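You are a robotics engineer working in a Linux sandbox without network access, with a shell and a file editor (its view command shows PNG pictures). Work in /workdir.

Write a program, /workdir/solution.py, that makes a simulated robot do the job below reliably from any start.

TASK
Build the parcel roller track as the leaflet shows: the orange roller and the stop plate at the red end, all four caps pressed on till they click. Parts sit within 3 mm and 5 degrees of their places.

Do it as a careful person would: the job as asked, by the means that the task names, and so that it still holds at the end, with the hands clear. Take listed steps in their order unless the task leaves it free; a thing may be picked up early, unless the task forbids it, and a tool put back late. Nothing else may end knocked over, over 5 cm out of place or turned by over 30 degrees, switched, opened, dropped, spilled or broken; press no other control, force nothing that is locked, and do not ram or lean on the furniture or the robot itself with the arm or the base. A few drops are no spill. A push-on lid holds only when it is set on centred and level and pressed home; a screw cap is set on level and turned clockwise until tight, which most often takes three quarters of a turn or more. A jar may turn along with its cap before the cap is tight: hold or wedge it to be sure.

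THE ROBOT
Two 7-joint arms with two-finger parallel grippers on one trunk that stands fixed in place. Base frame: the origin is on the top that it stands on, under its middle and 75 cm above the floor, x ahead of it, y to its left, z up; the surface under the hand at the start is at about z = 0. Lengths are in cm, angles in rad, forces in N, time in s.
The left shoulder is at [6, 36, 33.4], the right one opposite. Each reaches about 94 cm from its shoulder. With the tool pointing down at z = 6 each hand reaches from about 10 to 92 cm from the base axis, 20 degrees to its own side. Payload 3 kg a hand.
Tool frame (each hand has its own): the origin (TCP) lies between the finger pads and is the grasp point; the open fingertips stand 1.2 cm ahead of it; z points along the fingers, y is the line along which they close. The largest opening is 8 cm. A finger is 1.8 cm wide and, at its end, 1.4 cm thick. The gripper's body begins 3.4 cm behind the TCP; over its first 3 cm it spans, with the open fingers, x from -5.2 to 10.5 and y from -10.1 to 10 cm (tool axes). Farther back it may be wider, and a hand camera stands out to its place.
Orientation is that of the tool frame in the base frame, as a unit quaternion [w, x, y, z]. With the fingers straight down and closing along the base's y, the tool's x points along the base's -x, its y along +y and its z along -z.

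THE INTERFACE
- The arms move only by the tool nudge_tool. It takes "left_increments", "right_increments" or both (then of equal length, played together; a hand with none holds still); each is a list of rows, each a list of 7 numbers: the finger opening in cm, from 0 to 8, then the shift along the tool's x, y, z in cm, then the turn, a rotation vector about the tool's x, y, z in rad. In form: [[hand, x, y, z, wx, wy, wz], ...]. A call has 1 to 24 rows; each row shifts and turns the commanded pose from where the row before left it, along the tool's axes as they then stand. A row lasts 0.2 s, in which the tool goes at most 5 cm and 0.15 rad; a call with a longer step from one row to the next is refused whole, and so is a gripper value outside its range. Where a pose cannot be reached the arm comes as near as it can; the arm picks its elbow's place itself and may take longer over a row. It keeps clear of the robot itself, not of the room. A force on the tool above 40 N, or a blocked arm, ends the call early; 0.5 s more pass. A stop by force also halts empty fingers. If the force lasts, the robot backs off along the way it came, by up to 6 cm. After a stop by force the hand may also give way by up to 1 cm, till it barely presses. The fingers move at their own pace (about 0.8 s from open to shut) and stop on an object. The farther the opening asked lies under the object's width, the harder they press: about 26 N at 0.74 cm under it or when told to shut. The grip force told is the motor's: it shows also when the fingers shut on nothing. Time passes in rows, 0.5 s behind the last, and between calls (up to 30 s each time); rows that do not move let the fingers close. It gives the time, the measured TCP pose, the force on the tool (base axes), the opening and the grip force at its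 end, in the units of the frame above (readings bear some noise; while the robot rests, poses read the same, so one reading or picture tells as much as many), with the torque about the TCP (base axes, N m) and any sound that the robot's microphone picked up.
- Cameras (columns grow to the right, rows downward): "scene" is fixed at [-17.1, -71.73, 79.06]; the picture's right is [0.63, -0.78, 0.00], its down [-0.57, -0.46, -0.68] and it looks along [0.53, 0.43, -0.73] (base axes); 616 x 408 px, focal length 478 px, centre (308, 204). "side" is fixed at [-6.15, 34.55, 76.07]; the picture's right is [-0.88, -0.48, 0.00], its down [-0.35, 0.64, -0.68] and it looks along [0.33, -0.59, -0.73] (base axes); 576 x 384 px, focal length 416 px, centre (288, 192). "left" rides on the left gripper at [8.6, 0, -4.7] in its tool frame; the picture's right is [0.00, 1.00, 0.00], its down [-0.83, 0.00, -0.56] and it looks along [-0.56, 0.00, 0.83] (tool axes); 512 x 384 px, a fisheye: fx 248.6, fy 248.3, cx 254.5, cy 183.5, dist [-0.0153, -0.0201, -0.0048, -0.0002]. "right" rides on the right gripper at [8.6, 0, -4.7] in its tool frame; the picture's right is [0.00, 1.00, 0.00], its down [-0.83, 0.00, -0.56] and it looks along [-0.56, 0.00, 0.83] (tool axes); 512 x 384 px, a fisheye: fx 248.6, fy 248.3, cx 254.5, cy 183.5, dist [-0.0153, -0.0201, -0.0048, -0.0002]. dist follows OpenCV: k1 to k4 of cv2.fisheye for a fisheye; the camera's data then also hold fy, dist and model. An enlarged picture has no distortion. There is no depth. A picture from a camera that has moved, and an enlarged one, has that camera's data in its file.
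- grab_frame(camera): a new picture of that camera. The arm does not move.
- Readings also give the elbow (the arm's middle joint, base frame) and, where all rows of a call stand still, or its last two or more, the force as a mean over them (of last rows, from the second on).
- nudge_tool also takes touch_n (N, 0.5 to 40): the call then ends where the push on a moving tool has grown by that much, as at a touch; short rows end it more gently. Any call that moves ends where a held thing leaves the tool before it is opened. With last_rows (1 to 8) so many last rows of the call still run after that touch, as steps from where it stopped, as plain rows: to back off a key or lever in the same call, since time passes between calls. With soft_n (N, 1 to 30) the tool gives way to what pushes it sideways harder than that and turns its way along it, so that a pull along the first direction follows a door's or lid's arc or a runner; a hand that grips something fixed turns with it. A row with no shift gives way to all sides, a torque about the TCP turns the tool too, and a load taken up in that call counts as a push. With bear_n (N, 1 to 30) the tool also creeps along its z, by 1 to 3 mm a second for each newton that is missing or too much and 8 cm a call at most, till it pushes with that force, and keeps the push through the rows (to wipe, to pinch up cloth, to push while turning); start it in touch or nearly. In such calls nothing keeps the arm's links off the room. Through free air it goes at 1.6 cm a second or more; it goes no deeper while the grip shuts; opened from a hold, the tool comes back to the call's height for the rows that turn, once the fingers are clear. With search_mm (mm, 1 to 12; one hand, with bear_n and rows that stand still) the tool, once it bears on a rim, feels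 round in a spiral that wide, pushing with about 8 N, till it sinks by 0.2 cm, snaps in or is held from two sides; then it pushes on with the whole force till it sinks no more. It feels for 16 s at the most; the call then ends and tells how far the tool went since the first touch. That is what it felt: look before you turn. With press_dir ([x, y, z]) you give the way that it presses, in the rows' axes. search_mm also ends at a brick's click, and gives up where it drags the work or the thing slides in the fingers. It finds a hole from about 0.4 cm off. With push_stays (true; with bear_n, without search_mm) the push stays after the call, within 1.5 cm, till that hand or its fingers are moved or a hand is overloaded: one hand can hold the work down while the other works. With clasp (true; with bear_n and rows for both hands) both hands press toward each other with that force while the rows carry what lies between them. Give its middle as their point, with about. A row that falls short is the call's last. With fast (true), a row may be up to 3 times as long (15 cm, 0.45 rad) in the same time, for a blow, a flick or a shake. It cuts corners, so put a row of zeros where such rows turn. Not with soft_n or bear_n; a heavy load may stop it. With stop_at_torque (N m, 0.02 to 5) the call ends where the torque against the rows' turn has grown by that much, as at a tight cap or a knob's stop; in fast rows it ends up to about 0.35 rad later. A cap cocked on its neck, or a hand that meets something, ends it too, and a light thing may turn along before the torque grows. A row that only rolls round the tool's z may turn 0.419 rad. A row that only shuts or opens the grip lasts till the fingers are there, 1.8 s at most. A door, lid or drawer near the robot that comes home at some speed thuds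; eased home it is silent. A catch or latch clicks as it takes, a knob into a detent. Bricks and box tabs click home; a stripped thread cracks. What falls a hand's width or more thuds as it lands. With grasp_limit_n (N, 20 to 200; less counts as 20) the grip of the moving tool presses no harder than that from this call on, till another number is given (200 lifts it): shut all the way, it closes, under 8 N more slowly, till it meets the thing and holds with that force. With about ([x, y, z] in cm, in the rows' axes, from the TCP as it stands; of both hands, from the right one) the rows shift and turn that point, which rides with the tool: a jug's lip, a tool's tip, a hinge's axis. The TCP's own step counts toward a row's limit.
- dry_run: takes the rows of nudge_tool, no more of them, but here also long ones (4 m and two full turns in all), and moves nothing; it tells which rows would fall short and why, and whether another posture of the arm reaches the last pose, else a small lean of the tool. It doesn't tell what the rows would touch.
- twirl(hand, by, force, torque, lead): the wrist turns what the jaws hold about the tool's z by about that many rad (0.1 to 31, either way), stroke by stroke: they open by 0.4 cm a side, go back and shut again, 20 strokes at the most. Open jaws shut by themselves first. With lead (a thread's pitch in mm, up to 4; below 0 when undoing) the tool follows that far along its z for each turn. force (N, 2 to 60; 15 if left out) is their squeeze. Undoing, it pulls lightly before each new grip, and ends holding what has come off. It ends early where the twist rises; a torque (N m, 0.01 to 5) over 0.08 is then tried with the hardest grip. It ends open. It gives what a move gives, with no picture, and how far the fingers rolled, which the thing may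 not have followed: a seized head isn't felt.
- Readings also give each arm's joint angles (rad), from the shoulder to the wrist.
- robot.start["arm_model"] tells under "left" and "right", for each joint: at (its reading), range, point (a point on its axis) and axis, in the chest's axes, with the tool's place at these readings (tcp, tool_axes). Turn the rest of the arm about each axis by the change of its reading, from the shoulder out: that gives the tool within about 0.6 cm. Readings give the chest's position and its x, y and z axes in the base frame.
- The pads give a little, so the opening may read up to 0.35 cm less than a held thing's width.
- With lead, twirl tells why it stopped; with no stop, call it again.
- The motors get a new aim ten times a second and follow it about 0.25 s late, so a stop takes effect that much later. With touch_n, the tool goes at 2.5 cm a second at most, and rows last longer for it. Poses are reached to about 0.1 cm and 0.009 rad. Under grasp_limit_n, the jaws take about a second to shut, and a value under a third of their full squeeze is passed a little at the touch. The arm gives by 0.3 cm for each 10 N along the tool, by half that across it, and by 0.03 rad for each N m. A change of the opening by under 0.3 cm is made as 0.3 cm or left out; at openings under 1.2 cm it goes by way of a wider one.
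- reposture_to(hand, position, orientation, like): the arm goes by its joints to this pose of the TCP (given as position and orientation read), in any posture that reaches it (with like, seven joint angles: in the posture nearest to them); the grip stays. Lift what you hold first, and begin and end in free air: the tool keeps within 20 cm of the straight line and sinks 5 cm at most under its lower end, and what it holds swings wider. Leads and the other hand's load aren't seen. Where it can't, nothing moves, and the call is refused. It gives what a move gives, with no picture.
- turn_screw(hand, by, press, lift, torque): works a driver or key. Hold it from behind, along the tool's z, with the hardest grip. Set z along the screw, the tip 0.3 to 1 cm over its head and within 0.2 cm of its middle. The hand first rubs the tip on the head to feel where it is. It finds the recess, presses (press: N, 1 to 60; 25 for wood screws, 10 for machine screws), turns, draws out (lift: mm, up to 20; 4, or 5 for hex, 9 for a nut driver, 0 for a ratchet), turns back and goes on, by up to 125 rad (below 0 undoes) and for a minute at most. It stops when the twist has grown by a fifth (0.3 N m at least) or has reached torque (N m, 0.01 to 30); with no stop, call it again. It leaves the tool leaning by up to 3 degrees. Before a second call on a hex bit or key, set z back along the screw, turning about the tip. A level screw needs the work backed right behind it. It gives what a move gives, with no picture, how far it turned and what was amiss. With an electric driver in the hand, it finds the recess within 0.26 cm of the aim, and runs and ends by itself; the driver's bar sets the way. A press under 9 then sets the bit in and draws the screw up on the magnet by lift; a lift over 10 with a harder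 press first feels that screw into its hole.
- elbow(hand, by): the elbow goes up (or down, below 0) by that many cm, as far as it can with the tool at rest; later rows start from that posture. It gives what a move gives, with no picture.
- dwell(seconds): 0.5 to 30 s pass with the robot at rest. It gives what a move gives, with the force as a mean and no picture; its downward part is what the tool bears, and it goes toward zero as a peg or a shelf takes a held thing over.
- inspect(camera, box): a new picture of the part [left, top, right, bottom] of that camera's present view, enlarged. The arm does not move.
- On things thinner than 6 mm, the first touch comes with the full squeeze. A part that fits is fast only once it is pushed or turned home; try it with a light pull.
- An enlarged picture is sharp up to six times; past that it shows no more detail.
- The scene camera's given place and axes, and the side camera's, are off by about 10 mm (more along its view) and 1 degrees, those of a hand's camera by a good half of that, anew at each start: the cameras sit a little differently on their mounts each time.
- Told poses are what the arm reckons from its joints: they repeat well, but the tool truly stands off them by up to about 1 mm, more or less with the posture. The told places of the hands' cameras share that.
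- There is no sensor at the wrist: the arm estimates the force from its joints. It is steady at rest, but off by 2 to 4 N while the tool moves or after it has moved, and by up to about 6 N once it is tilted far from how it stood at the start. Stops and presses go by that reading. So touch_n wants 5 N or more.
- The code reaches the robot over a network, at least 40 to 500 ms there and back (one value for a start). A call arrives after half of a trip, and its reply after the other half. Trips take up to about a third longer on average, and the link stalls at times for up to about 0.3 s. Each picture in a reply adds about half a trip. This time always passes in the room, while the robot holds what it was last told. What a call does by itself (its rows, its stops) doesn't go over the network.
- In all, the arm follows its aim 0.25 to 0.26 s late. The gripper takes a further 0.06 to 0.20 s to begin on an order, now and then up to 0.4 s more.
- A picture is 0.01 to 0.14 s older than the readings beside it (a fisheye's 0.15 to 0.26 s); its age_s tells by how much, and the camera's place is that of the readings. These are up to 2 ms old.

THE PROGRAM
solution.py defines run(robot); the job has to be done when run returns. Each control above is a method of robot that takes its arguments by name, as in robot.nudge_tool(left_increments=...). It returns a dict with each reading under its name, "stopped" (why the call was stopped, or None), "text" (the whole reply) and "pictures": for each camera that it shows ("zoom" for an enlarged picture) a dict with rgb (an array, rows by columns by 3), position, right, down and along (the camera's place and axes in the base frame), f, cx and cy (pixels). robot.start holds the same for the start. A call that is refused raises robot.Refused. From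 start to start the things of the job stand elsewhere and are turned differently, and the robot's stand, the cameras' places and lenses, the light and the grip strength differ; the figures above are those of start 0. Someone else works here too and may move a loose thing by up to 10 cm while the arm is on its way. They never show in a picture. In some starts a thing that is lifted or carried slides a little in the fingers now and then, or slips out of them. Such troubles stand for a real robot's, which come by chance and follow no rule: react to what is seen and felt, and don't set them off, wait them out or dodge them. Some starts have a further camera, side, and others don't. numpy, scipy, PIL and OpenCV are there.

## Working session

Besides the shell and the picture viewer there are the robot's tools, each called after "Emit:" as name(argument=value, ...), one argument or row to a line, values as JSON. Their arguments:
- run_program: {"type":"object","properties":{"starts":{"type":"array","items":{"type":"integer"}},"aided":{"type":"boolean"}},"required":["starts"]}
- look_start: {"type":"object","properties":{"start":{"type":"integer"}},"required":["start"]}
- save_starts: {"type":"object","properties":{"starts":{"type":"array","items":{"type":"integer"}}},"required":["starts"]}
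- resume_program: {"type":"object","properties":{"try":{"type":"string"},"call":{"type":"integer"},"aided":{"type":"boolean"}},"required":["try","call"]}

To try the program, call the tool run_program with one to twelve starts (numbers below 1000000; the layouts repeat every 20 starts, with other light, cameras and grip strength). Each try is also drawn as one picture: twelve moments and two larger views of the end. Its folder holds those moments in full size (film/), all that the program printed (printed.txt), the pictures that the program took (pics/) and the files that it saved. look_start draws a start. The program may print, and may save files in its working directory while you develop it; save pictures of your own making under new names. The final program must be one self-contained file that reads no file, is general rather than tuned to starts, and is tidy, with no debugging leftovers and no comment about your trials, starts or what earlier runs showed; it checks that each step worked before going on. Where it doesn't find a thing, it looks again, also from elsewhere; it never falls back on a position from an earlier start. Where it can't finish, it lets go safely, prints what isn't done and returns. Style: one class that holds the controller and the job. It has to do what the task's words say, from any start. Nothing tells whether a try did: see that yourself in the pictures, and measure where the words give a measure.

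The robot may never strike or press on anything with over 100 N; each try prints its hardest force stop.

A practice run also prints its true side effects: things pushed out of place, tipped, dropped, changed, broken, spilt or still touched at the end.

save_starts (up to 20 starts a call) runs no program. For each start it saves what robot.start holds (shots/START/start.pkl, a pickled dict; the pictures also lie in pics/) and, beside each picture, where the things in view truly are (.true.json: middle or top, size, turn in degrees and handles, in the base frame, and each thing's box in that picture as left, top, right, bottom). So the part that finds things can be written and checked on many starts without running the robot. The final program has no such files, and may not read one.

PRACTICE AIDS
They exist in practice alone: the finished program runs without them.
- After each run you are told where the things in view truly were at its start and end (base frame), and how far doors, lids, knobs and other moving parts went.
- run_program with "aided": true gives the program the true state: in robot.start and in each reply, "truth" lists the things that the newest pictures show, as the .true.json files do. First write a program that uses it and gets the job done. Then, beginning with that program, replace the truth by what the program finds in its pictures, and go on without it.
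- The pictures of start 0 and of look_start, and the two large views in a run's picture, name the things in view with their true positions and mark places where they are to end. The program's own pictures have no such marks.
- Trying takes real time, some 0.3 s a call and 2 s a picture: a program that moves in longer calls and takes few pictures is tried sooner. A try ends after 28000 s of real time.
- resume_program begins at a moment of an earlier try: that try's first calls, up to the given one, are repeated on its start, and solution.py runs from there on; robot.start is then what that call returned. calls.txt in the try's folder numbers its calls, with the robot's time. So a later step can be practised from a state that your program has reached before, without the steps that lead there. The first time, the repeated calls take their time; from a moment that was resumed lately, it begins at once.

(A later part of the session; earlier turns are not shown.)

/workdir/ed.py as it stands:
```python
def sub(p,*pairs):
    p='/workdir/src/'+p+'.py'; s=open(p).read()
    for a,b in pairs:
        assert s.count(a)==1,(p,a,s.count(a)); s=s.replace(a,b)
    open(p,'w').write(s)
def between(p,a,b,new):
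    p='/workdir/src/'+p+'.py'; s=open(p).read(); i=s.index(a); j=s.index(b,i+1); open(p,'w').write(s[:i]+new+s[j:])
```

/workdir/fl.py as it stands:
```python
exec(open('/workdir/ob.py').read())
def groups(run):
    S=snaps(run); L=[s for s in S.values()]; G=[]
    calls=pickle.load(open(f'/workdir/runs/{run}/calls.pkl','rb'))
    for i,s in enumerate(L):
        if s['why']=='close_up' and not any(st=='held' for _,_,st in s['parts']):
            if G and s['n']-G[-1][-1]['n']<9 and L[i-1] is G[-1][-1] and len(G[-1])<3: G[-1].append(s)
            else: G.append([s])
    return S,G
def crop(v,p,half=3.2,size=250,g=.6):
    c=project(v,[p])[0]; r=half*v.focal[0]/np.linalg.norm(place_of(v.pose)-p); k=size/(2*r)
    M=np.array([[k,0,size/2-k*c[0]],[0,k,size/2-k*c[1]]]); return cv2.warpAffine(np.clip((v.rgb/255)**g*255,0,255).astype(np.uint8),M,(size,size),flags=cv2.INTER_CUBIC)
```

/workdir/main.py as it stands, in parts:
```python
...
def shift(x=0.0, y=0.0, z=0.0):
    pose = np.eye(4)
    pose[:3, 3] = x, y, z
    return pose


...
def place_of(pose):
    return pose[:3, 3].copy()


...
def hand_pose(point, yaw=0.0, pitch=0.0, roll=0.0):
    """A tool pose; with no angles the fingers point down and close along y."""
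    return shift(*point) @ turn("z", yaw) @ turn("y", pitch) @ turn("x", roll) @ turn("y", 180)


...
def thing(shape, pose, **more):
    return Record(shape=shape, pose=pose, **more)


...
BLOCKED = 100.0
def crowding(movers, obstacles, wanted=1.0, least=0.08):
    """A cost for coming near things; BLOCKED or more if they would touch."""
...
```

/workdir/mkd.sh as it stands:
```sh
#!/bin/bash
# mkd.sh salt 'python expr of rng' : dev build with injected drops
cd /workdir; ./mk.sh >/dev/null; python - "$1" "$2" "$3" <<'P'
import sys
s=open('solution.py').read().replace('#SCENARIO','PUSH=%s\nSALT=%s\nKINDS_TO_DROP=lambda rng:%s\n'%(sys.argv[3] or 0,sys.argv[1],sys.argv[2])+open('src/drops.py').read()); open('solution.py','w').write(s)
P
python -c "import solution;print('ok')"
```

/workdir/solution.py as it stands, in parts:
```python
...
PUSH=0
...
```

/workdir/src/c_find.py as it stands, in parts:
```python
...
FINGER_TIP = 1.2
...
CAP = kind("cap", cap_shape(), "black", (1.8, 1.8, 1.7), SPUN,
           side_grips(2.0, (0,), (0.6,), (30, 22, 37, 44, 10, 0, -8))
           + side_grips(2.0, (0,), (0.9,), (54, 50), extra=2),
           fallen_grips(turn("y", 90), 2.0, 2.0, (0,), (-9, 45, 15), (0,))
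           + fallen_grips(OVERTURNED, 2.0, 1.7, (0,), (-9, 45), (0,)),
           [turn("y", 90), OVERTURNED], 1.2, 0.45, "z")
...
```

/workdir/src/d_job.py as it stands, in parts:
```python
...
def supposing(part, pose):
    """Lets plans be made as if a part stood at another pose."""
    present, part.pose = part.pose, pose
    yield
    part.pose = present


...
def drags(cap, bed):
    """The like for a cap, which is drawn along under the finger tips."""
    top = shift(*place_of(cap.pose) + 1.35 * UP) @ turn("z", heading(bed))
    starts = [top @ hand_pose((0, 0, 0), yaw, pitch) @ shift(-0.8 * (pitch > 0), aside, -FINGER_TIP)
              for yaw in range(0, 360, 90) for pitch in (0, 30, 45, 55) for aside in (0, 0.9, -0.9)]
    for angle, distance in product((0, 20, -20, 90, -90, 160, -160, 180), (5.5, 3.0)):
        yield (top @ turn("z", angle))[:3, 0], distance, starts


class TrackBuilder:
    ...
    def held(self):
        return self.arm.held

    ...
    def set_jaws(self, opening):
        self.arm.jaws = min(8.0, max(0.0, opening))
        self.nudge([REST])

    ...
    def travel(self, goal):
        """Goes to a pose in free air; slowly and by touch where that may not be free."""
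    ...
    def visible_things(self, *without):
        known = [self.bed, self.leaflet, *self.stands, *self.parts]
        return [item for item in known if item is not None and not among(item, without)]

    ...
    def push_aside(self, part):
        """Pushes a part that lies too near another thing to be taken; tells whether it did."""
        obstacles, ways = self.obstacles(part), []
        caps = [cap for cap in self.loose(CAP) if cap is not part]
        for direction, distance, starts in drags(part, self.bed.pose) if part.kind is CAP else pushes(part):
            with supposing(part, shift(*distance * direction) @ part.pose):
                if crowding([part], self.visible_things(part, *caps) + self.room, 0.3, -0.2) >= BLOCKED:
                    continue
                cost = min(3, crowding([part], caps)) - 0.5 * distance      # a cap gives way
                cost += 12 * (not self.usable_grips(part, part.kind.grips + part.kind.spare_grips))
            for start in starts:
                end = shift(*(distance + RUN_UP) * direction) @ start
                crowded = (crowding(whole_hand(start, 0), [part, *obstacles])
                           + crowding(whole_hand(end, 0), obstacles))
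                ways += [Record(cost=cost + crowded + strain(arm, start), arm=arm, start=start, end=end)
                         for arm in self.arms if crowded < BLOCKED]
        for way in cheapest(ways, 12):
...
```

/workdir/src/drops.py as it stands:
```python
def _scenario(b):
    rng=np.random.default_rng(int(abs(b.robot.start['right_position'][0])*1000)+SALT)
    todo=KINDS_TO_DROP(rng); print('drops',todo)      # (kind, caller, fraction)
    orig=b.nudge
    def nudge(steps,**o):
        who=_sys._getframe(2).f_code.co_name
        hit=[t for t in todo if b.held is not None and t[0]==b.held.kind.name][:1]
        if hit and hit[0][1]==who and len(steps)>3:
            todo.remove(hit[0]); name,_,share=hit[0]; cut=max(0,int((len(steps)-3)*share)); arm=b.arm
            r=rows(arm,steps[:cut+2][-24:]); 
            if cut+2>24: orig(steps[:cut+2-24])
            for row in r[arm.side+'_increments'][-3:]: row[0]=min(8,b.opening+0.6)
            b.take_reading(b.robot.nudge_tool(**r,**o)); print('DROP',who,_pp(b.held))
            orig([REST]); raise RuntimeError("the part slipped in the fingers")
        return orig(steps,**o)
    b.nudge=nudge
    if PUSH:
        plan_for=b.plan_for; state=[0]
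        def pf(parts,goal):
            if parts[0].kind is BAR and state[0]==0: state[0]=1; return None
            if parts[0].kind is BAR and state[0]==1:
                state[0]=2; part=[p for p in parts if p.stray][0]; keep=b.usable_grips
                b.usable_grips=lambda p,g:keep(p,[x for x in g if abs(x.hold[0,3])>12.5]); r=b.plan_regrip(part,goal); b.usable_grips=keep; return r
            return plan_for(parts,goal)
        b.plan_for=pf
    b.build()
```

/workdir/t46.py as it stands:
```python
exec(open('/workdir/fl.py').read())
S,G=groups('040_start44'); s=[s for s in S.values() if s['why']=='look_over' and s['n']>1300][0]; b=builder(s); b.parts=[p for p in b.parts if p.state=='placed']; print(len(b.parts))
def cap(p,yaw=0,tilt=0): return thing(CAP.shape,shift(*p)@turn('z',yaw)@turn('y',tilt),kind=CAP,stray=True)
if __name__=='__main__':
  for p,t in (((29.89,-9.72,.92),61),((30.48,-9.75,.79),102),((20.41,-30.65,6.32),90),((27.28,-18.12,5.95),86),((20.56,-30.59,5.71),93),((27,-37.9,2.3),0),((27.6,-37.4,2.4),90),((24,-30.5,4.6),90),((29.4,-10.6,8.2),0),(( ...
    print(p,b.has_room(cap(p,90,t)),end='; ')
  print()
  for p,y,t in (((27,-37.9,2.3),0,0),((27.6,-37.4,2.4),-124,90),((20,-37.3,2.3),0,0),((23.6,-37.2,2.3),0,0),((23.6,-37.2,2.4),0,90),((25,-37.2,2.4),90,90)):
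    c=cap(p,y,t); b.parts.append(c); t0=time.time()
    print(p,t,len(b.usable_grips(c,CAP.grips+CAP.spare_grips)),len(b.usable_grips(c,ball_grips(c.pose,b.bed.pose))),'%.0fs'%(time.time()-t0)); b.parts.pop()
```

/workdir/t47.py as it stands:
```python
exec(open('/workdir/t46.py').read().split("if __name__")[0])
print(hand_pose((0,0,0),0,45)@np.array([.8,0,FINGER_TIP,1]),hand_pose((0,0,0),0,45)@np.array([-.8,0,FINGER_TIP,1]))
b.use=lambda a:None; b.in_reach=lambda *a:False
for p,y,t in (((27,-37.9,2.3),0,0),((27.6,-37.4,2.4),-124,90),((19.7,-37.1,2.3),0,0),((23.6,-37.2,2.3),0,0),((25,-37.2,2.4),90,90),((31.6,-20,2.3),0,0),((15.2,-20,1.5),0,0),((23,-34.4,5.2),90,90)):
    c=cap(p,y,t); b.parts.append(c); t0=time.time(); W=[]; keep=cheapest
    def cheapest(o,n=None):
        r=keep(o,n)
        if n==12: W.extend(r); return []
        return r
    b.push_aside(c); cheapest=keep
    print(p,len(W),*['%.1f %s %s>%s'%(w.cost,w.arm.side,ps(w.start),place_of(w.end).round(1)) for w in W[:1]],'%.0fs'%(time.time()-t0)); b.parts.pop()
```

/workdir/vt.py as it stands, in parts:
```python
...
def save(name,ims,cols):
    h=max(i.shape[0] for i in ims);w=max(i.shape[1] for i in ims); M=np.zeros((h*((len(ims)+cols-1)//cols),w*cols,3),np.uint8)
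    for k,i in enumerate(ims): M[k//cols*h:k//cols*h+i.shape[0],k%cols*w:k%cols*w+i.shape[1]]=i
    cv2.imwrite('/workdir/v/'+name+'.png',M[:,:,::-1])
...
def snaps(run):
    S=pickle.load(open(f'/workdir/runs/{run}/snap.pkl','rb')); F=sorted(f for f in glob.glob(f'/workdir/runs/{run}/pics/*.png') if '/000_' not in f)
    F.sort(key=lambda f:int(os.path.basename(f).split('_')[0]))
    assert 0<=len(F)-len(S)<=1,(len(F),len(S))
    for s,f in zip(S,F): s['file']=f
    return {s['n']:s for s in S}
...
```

```bash
cd /workdir && python - <<'EOF'
from ed import *
sub('d_job',("shift(-0.8 * (pitch > 0), aside, -FINGER_TIP)","shift(0.8 * (pitch > 0), aside, -FINGER_TIP)"),
("for pitch in (0, 30, 45, 55) for aside in (0, 0.9, -0.9)]","for pitch in (0, 30, 45, 60) for aside in (0, 1.1, -1.1)]"),
("""            with supposing(part, shift(*distance * direction) @ part.pose):
                if crowding([part], self.visible_things(part, *caps) + self.room, 0.3, -0.2) >= BLOCKED:
                    continue
""","""            track = [thing(part.shape, shift(*share * distance * direction) @ part.pose)
                     for share in (1 / 3, 2 / 3, 1)]
            if crowding(track, self.visible_things(part, *caps) + self.room, 0.3, -0.2) >= BLOCKED:
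                continue
            with supposing(part, track[-1].pose):
"""),("for angle, distance in product((0, 20, -20, 90, -90, 160, -160, 180), (5.5, 3.0)):","for angle, distance in product((0, 30, -30, 90, -90, 150, -150, 180), (5.0, 3.0)):"))
EOF
python t47.py | tail -8
```

```text
(27, -37.9, 2.3) 12 0.8 right [ 25.9 -38.5   4.9][-90.  60.  -0.]>[ 23.1 -43.4   4.9] 8s
(27.6, -37.4, 2.4) 12 5.1 right [ 26.5 -38.    5. ][-90.  60.  -0.]>[ 26.5 -41.6   5. ] 2s
(19.7, -37.1, 2.3) 0 6s
(23.6, -37.2, 2.3) 12 0.1 right [ 23.6 -37.8   4.9][-90.  60.  -0.]>[ 23.6 -43.4   4.9] 9s
(25, -37.2, 2.4) 12 0.3 right [ 23.9 -37.8   5. ][-90.  60.  -0.]>[ 23.9 -43.4   5. ] 4s
(31.6, -20, 2.3) 12 -1.4 left [ 32.7 -20.    4.8][-90.  -0.   0.]>[ 35.5 -24.8   4.8] 29s
(15.2, -20, 1.5) 12 -0.9 left [ 14.1 -20.    4. ][-90.  -0.   0.]>[  8.5 -20.    4. ] 10s
(23, -34.4, 5.2) 12 12.1 left [ 23.  -33.3   7.8][-180.    0.    0.]>[ 26.6 -33.3   7.8] 1s
```

```bash
cd /workdir && python - <<'EOF'
s=open('src/drops.py').read()
s=s.replace("    if PUSH:\n","""    if PUSH==2:
        place=b.place; count=[0]; when=rng.integers(1,5); x=rng.uniform(24,27.2)
        def pl(goal):
            count[0]+=b.held.kind is CAP
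            if b.held.kind is CAP and count[0]==when:
                h=hand_pose((0,0,0),-60,30); b.travel(shift(*(np.array([x,-37.6,9.3])-place_of(h@b.arm.grip)))@h); b.set_jaws(b.opening+.6); print('DROP nook',x); raise RuntimeError("the part slipped in the fingers")
            return place(goal)
        b.place=pl
    if PUSH==1:
""")
open('src/drops.py','w').write(s)
EOF
./mkd.sh 43 '[("cap", "travel", rng.uniform(.2,1))]' 2
```

```text
ok
```

Emit:
run_program(
  starts=[44,30,52,47],
  aided=true,
)

```text
start 44: the program ran to its end; ended at 786 s after 642 calls; force stops 0; side effects: none; picture: runs/041_start44/film.png
truly, at the start (base frame, cm): slotted rail middle [25.3, -4.9, 2.0], turned 179.0 degrees; yellow guide bar middle [29.8, 6.4, 1.7], turned 0.0 degrees; slotted rail middle [29.8, 1.2, 2.0], turned 0.0 degrees; yellow guide bar middle [29.8, 11.6, 1.7], turned 0.0 degrees; blue roller middle [22.4, -45.6, 2.1], turned -90.0 degrees; blue roller middle [22.4, -58.6, 2.1], turned -90.0 degrees; blue roller middle [37.2, -45.6, 2.1], turned -90.0 degrees; blue roller middle [37.2, -52.1, 2.1], turned -90.0 degrees; orange brake roller middle [22.4, -52.1, 2.1], turned -90.0 degrees; red stop plate middle [40.3, -13.5, 3.9], turned 0.0 degrees; green ramp middle [39.2, -33.0, 2.2], turned 0.0 degrees; push cap middle [37.1, -12.0, 1.5], turned 77.0 degrees; push cap middle [36.9, -18.0, 1.5], turned 5.0 degrees; push cap middle [34.8, -32.5, 1.5], turned -90.0 degrees; push cap middle [34.8, -38.0, 1.5], turned -90.0 degrees; track leaflet middle [55.2, -24.0, 13.3], turned -90.0 degrees
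truly, at the end (base frame, cm): slotted rail middle [29.5, -24.1, 2.8], turned 90.0 degrees; yellow guide bar middle [17.8, -24.0, 5.3], turned 90.0 degrees; slotted rail middle [17.8, -24.0, 2.8], turned 90.0 degrees; yellow guide bar middle [29.5, -24.0, 5.3], turned -90.0 degrees; blue roller middle [23.7, -15.5, 3.3], turned -90.0 degrees; blue roller middle [23.6, -19.7, 3.3], turned -90.0 degrees; blue roller middle [23.7, -24.0, 3.3], turned -90.0 degrees; blue roller middle [23.7, -28.4, 3.3], turned -90.0 degrees; orange brake roller middle [23.7, -32.7, 3.3], turned -90.0 degrees; red stop plate middle [23.6, -35.7, 4.5], turned -90.0 degrees; green ramp middle [23.6, -11.3, 3.0], turned -90.0 degrees; push cap middle [29.4, -37.4, 7.3], turned 7.0 degrees; push cap middle [29.4, -10.6, 7.3], turned 66.0 degrees; push cap middle [17.8, -37.4, 7.3], turned -61.0 degrees; push cap middle [17.8, -10.6, 7.3], turned 2.0 degrees; washcloth middle [23.0, -79.8, 2.2], its own corners [[21.9, -84.6, 0.3], [29.1, -75.8, 0.3], [19.6, -77.7, 3.9], [13.7, -86.8, 0.3]], 28% lying open
truly, parts that move: right drawer of the table slides from 0 (shut) to 310 (open) mm: 0 at the start, 0 to 0 on the way, 0 at the end
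done 15 /15 travel #452 the part slipped in the fingers;

start 30: the program ran to its end; ended at 7572 s after 3548 calls; force stops 0; side effects: none; picture: runs/041_start30/film.png
truly, at the start (base frame, cm): slotted rail middle [29.8, -4.0, 2.0], turned 0.0 degrees; yellow guide bar middle [29.8, 6.4, 1.7], turned 0.0 degrees; slotted rail middle [29.8, 1.2, 2.0], turned 0.0 degrees; yellow guide bar middle [29.8, 11.6, 1.7], turned 0.0 degrees; blue roller middle [22.4, -45.6, 2.1], turned -90.0 degrees; blue roller middle [22.4, -58.6, 2.1], turned -90.0 degrees; blue roller middle [37.2, -45.6, 2.1], turned -90.0 degrees; blue roller middle [37.2, -52.1, 2.1], turned -90.0 degrees; orange brake roller middle [22.4, -52.1, 2.1], turned -90.0 degrees; red stop plate middle [40.3, -13.5, 3.9], turned 0.0 degrees; green ramp middle [39.2, -33.0, 2.2], turned 0.0 degrees; push cap middle [34.8, -11.9, 1.5], turned 176.0 degrees; push cap middle [34.8, -15.5, 1.5], turned -90.0 degrees; push cap middle [34.8, -32.5, 1.5], turned -90.0 degrees; push cap middle [34.8, -38.0, 1.5], turned -90.0 degrees; track leaflet middle [55.2, -24.0, 13.3], turned -90.0 degrees
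truly, at the end (base frame, cm): slotted rail middle [17.7, -24.1, 2.8], turned -90.0 degrees; yellow guide bar middle [17.7, -24.1, 5.3], turned 90.0 degrees; slotted rail middle [29.5, -24.0, 2.8], turned -90.0 degrees; yellow guide bar middle [29.5, -24.0, 5.3], turned -90.0 degrees; blue roller middle [23.6, -15.5, 3.3], turned -90.0 degrees; blue roller middle [23.7, -19.8, 3.3], turned -90.0 degrees; blue roller middle [23.6, -24.1, 3.3], turned -90.0 degrees; blue roller middle [23.6, -28.4, 3.3], turned -90.0 degrees; orange brake roller middle [23.6, -32.7, 3.3], turned -90.0 degrees; red stop plate middle [23.7, -35.7, 4.5], turned -90.0 degrees; green ramp middle [23.6, -11.3, 3.0], turned -90.0 degrees; push cap middle [27.4, -30.5, 2.4], turned 179.0 degrees; push cap middle [17.8, -10.6, 7.3], turned 2.0 degrees; push cap middle [17.8, -37.4, 7.3], turned -122.0 degrees; push cap middle [29.4, -37.4, 7.3], turned -16.0 degrees; washcloth middle [23.0, -79.8, 2.2], its own corners [[21.9, -84.6, 0.3], [29.1, -75.8, 0.3], [19.6, -77.7, 3.9], [13.7, -86.8, 0.3]], 28% lying open
done 14 /15 travel #453 the part slipped in the fingers; attempt #605 the part slipped in the fingers; travel #887 there is no free way; pick #1171 the hand met something on its way down 0.89/60; attempt #1891 there is no way to take the part; attempt #2118 the part was not found; attempt #2336 the part was not found; attempt #2585 the part was not found;

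start 52: the program ran to its end; ended at 8570 s after 4824 calls; force stops 0; side effects: none; picture: runs/041_start52/film.png
truly, at the start (base frame, cm): slotted rail middle [29.8, -4.0, 2.0], turned 0.0 degrees; yellow guide bar middle [29.8, 6.4, 1.7], turned 0.0 degrees; slotted rail middle [29.8, 1.2, 2.0], turned 0.0 degrees; yellow guide bar middle [29.8, 11.6, 1.7], turned 0.0 degrees; blue roller middle [22.4, -45.6, 2.1], turned -90.0 degrees; blue roller middle [22.4, -58.6, 2.1], turned -90.0 degrees; blue roller middle [37.2, -45.6, 2.1], turned -90.0 degrees; blue roller middle [37.2, -52.1, 2.1], turned -90.0 degrees; orange brake roller middle [22.4, -52.1, 2.1], turned -90.0 degrees; red stop plate middle [40.3, -13.5, 3.9], turned 0.0 degrees; green ramp middle [39.2, -33.0, 2.2], turned 0.0 degrees; push cap middle [35.9, -12.4, 1.5], turned -156.0 degrees; push cap middle [35.4, -18.5, 1.5], turned -4.0 degrees; push cap middle [34.8, -32.5, 1.5], turned -90.0 degrees; push cap middle [34.8, -38.0, 1.5], turned -90.0 degrees; track leaflet middle [55.2, -24.0, 13.3], turned -90.0 degrees
truly, at the end (base frame, cm): slotted rail middle [17.8, -24.0, 2.8], turned -90.0 degrees; yellow guide bar middle [17.8, -23.9, 5.3], turned 90.0 degrees; slotted rail middle [29.5, -24.0, 2.8], turned -90.0 degrees; yellow guide bar middle [29.5, -24.0, 5.3], turned -90.0 degrees; blue roller middle [23.7, -15.4, 3.3], turned -90.0 degrees; blue roller middle [23.7, -24.0, 3.3], turned -90.0 degrees; blue roller middle [23.7, -19.7, 3.3], turned -90.0 degrees; blue roller middle [23.7, -28.3, 3.3], turned -90.0 degrees; orange brake roller middle [23.7, -32.6, 3.3], turned -90.0 degrees; red stop plate middle [23.7, -35.6, 4.5], turned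 -90.0 degrees; green ramp middle [23.8, -11.3, 3.0], turned -90.0 degrees; push cap middle [29.4, -37.4, 7.3], turned -3.0 degrees; push cap middle [17.8, -10.6, 7.3], turned 75.0 degrees; push cap middle [24.9, -37.0, 2.3], turned -130.0 degrees; push cap middle [17.8, -37.4, 7.3], turned -30.0 degrees; washcloth middle [23.0, -79.8, 2.2], its own corners [[21.9, -84.6, 0.3], [29.1, -75.8, 0.3], [19.6, -77.7, 3.9], [13.7, -86.8, 0.3]], 28% lying open
done 14 /15 travel #446 the part slipped in the fingers; attempt #554 the part slipped in the fingers; pick #936 the part is no longer where it was 0.08/-40; attempt #1834 the part was not found; attempt #2100 the part was not found; pick #2372 the part is no longer where it was 0.40/-3; attempt #2655 the part was not found; attempt #2908 the part was not found;

start 47: the program ran to its end; ended at 4684 s after 2211 calls; force stops 2, the hardest at 66 N; side effects: face cloth was pushed out of place; picture: runs/041_start47/film.png
truly, at the start (base frame, cm): slotted rail middle [29.8, -4.0, 2.0], turned 0.0 degrees; yellow guide bar middle [29.8, 6.4, 1.7], turned 0.0 degrees; slotted rail middle [29.8, 1.2, 2.0], turned 0.0 degrees; yellow guide bar middle [29.8, 11.6, 1.7], turned 0.0 degrees; blue roller middle [22.4, -45.6, 2.1], turned -90.0 degrees; blue roller middle [22.4, -58.6, 2.1], turned -90.0 degrees; blue roller middle [37.2, -45.6, 2.1], turned -90.0 degrees; blue roller middle [37.2, -52.1, 2.1], turned -90.0 degrees; orange brake roller middle [22.4, -52.1, 2.1], turned -90.0 degrees; red stop plate middle [40.3, -13.5, 3.9], turned 0.0 degrees; green ramp middle [41.6, -27.9, 2.2], turned 6.0 degrees; push cap middle [37.5, -9.7, 1.5], turned 93.0 degrees; push cap middle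 [36.0, -19.3, 1.5], turned -54.0 degrees; push cap middle [34.8, -32.5, 1.5], turned -90.0 degrees; push cap middle [34.8, -38.0, 1.5], turned -90.0 degrees; track leaflet middle [55.2, -24.0, 13.3], turned -90.0 degrees
truly, at the end (base frame, cm): slotted rail middle [17.1, -24.1, 2.8], turned -91.0 degrees; yellow guide bar middle [17.1, -24.0, 5.3], turned 89.0 degrees; slotted rail middle [28.8, -24.3, 2.8], turned -91.0 degrees; yellow guide bar middle [28.7, -24.4, 5.3], turned -91.0 degrees; blue roller middle [23.2, -15.6, 3.3], turned -91.0 degrees; blue roller middle [23.0, -20.0, 3.3], turned -91.0 degrees; blue roller middle [22.9, -28.5, 3.3], turned -91.0 degrees; blue roller middle [23.0, -24.2, 3.3], turned -91.0 degrees; orange brake roller middle [22.8, -32.9, 3.3], turned -91.0 degrees; red stop plate middle [22.6, -35.9, 4.5], turned -91.0 degrees; green ramp middle [23.2, -11.5, 3.0], turned -91.0 degrees; push cap middle [17.3, -10.7, 7.3], turned -168.0 degrees; push cap middle [26.8, -37.6, 2.3], turned -137.0 degrees; push cap middle [16.9, -37.5, 7.3], turned -50.0 degrees; push cap middle [23.9, -38.8, 2.4], turned -94.0 degrees; track leaflet middle [44.0, -79.5, 3.5], turned 0.0 degrees
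done 13 /15 travel #477 the part slipped in the fingers; attempt #641 the part slipped in the fingers; attempt #1025 the part was not found; travel #1194 the arm was stopped on its way; travel #1373 the arm was stopped on its way; travel #1422 the arm was stopped on its way; travel #1513 the arm was stopped on its way; travel #1602 the arm was stopped on its way;
```

```bash
cd /workdir && for r in 041_start47 041_start52 041_start30; do echo == $r; grep -E '^(DROP|!!|find_fallen cap True|push_aside|press_home)' runs/$r/log.txt | grep -v "slipped" | sed -E 's/ \([0-9.]+s\)//; s/find_fallen cap True cap//' | cut -c1-100 | uniq | head -13; done; grep -h -B1 "^!! travel.*stopped" runs/041_start47/log.txt | grep "#.*s [RL]" | sed -E 's/ op[0-9.]+//; s/stopped in row ([0-9]+) \([a-z ]*\)/row\1/' | cut -c1-170 | head -6
```

```text
== 041_start47
push_aside True
DROP travel cap[23.24 -37.72 10.33] y-20.0 t0.4
DROP nook 26.630674179568643
!! attempt #1025 the part was not found 
!! travel #1194 the arm was stopped on its way 
!! travel #1373 the arm was stopped on its way 
!! travel #1422 the arm was stopped on its way 
!! travel #1513 the arm was stopped on its way 
!! travel #1602 the arm was stopped on its way 
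!! travel #1698 the arm was stopped on its way 
!! travel #1849 the arm was stopped on its way 
!! travel #1895 the arm was stopped on its way 
!! attempt #2107 the part was not found 
== 041_start52
DROP travel cap[26.29 -27.01 10.21] y23.3 t0.3
[38.76 -25.81 1.73] y-91.8 t85.0 T[38.7, -25.9, 1.6] y-1.0 t86
DROP nook 25.13244790305432
[29.67 1.24 1.63] y0.8 t86.9 T[29.6, 1.1, 1.6] y90.0 t86
[27.85 -14.61 7.69] y84.6 t77.9 T[17.8, -10.6, 7.3] y75.0 t0
!! pick #936 the part is no longer where it was 0.08/-40
[28.38 1.32 1.56] y-8.1 t0.1 T[28.3, 1.2, 1.5] y60.0 t0
!! attempt #1834 the part was not found 
!! attempt #2100 the part was not found 
[19.63 -17.59 6.81] y89.8 t83.5 T[17.8, -10.6, 7.3] y75.0 t0
!! pick #2372 the part is no longer where it was 0.40/-3
!! attempt #2655 the part was not found 
!! attempt #2908 the part was not found 
== 041_start30
DROP travel cap[23.27 -31.09 10.27] y7.3 t0.4
DROP nook 25.122193032887004
[24.88 -42.21 1.49] y-159.8 t179.3 T[25.0, -42.2, 1.5] y-107.0 t180
!! travel #887 there is no free way 
[48.65 -4.18 1.28] y79.5 t109.9 T[34.8, -15.5, 1.5] y-80.0 t0
!! pick #1171 the hand met something on its way down 0.89/60
[24.75 -42.22 1.49] y47.0 t179.2 T[24.9, -42.2, 1.5] y-110.0 t180
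[30.53 1.85 1.59] y137.2 t90.1 T[30.6, 1.8, 1.6] y90.0 t90
[48.79 -43.39 0.87] y-71.2 t81.2 T[27.4, -30.5, 2.4] y179.0 t86
[49.17 -43.75 0.96] y-72.5 t85.1 T[27.4, -30.5, 2.4] y179.0 t86
[31.00 1.40 1.49] y72.2 t0.1 T[31.0, 1.3, 1.5] y36.0 t0
push_aside False
!! attempt #1891 there is no way to take the part 
  #1194 2104s R[26.84 -31.61 14.48][7 32 -1] F[7 0 -2] J[-1.0 -1.0 1.4 2.9 0.8 1.4 -0.6] row22: the force on the tool passed its limit at 48 N (the readings are from afte
  #1373 2466s R[19.96 -57.39 11.50][-13 31 -1] F[-1 -2 -0] J[-2.0 -0.4 1.3 2.9 0.2 0.8 -0.7] row10: the force on the tool passed its limit at 66 N (the readings are from 
  #1422 2592s R[32.46 -59.44 11.93][0 34 -2] F[-0 3 3] J[-1.4 0.2 0.9 2.5 -0.5 1.1 -0.2] row3: TOUCH
  #1513 2836s R[24.17 -58.48 11.68][-0 34 -1] F[1 2 1] J[-2.0 -0.2 1.4 2.8 -0.2 0.9 -0.5] row10: TOUCH
  #1602 3060s R[29.12 -59.32 11.86][-0 34 -2] F[1 5 3] J[-2.2 -1.0 1.7 2.6 0.7 1.1 -1.2] row9: TOUCH
  #1698 3311s R[25.68 -59.12 11.95][-0 33 -1] F[2 -0 0] J[-2.3 0.9 1.6 2.6 -1.1 1.5 0.2] row9: TOUCH
```

```bash
cd /workdir && sed -n 178,186p src/c_find.py; grep -n "#119[0-4] \|#118[0-9] " runs/041_start47/log.txt | sed -E 's/ op[0-9.]+//' | cut -c1-130; python - <<'EOF'
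import glob,re
out=[]
for f in sorted(glob.glob('runs/0[23]*/log.txt')):
    L=open(f).read().split('\n')
    for i,l in enumerate(L):
        if 'left the tool' in l and l.startswith('  #') and not any(x.startswith('DROP') for x in L[max(0,i-3):i+3]):
            k=[x for x in L[:i] if x.startswith('workable_plan') and 'NONE' not in x]
            if not k: continue
            m=re.match(r'workable_plan \w+ ([a-z ]+)\[.*take\[(.*?)\].*put\[(.*?)\]',k[-1]); p=re.search(r'[RL]\[(.*?)\]',l)[1]
            import numpy as np
            t,u,p=(np.array(x.split(),float) for x in (m[2],m[3],p))
            out.append((m[1][-5:],round(np.hypot(*(p-t)[:2])),round(p[2]-t[2]),round(np.hypot(*(p-u)[:2]))))
print(len(out),' '.join('%s:%d/%d/%d'%o for o in sorted(set(out))))
EOF
cat > t48.py <<'EOF'
exec(open('/workdir/fl.py').read())
S=snaps('041_start47'); o=[s for s in S.values() if s['why']=='look_over' and abs(s['hand'][1,3]+24)<1 and 1000<s['n']<1450]
ims=[cv2.resize(np.array(Image.open(s['file']).convert('RGB')),None,fx=.55,fy=.55,interpolation=cv2.INTER_AREA) for s in o[:4]]; print([s['n'] for s in o]); save('a',ims,4)
EOF
python t48.py
```

```text
def evidence(views, colour, levels, blockers, lookalikes=(), area=SEARCH_AREA):
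    """A map from above of where a block between two levels could have the given colour.

    A view tells nothing where it shows a blocker before the place or a lookalike behind it.
    For black things the bed is a lookalike wherever it lies bare.
    """
    bed = [item for item in blockers if item.shape is BED.shape and colour == "black"]
    on_bed = [item for item in blockers if not among(item, bed)]
    xs, ys = np.meshgrid(np.arange(*area[:2], CELL), np.arange(*area[2:], CELL))
498:  #1184 2079s R[46.58 1.23 11.78][80 34 -0] F[2 -3 -2] J[-1.4 -1.1 2.0 1.8 0.6 1.4 -1.0] 
499:  #1189 2086s R[52.31 -4.32 11.79][120 34 0] F[-2 -2 -2] J[-1.3 -1.0 2.0 2.1 0.4 0.8 -1.6] 
500:  #1194 2104s R[26.84 -31.61 14.48][7 32 -1] F[7 0 -2] J[-1.0 -1.0 1.4 2.9 0.8 1.4 -0.6] stopped in row 22 (right hand): the f
501:!! travel #1194 the arm was stopped on its way 
[1037, 1206, 1385, 1431]Traceback (most recent call last):
  File "<stdin>", line 9, in <module>
TypeError: 'NoneType' object is not subscriptable
```

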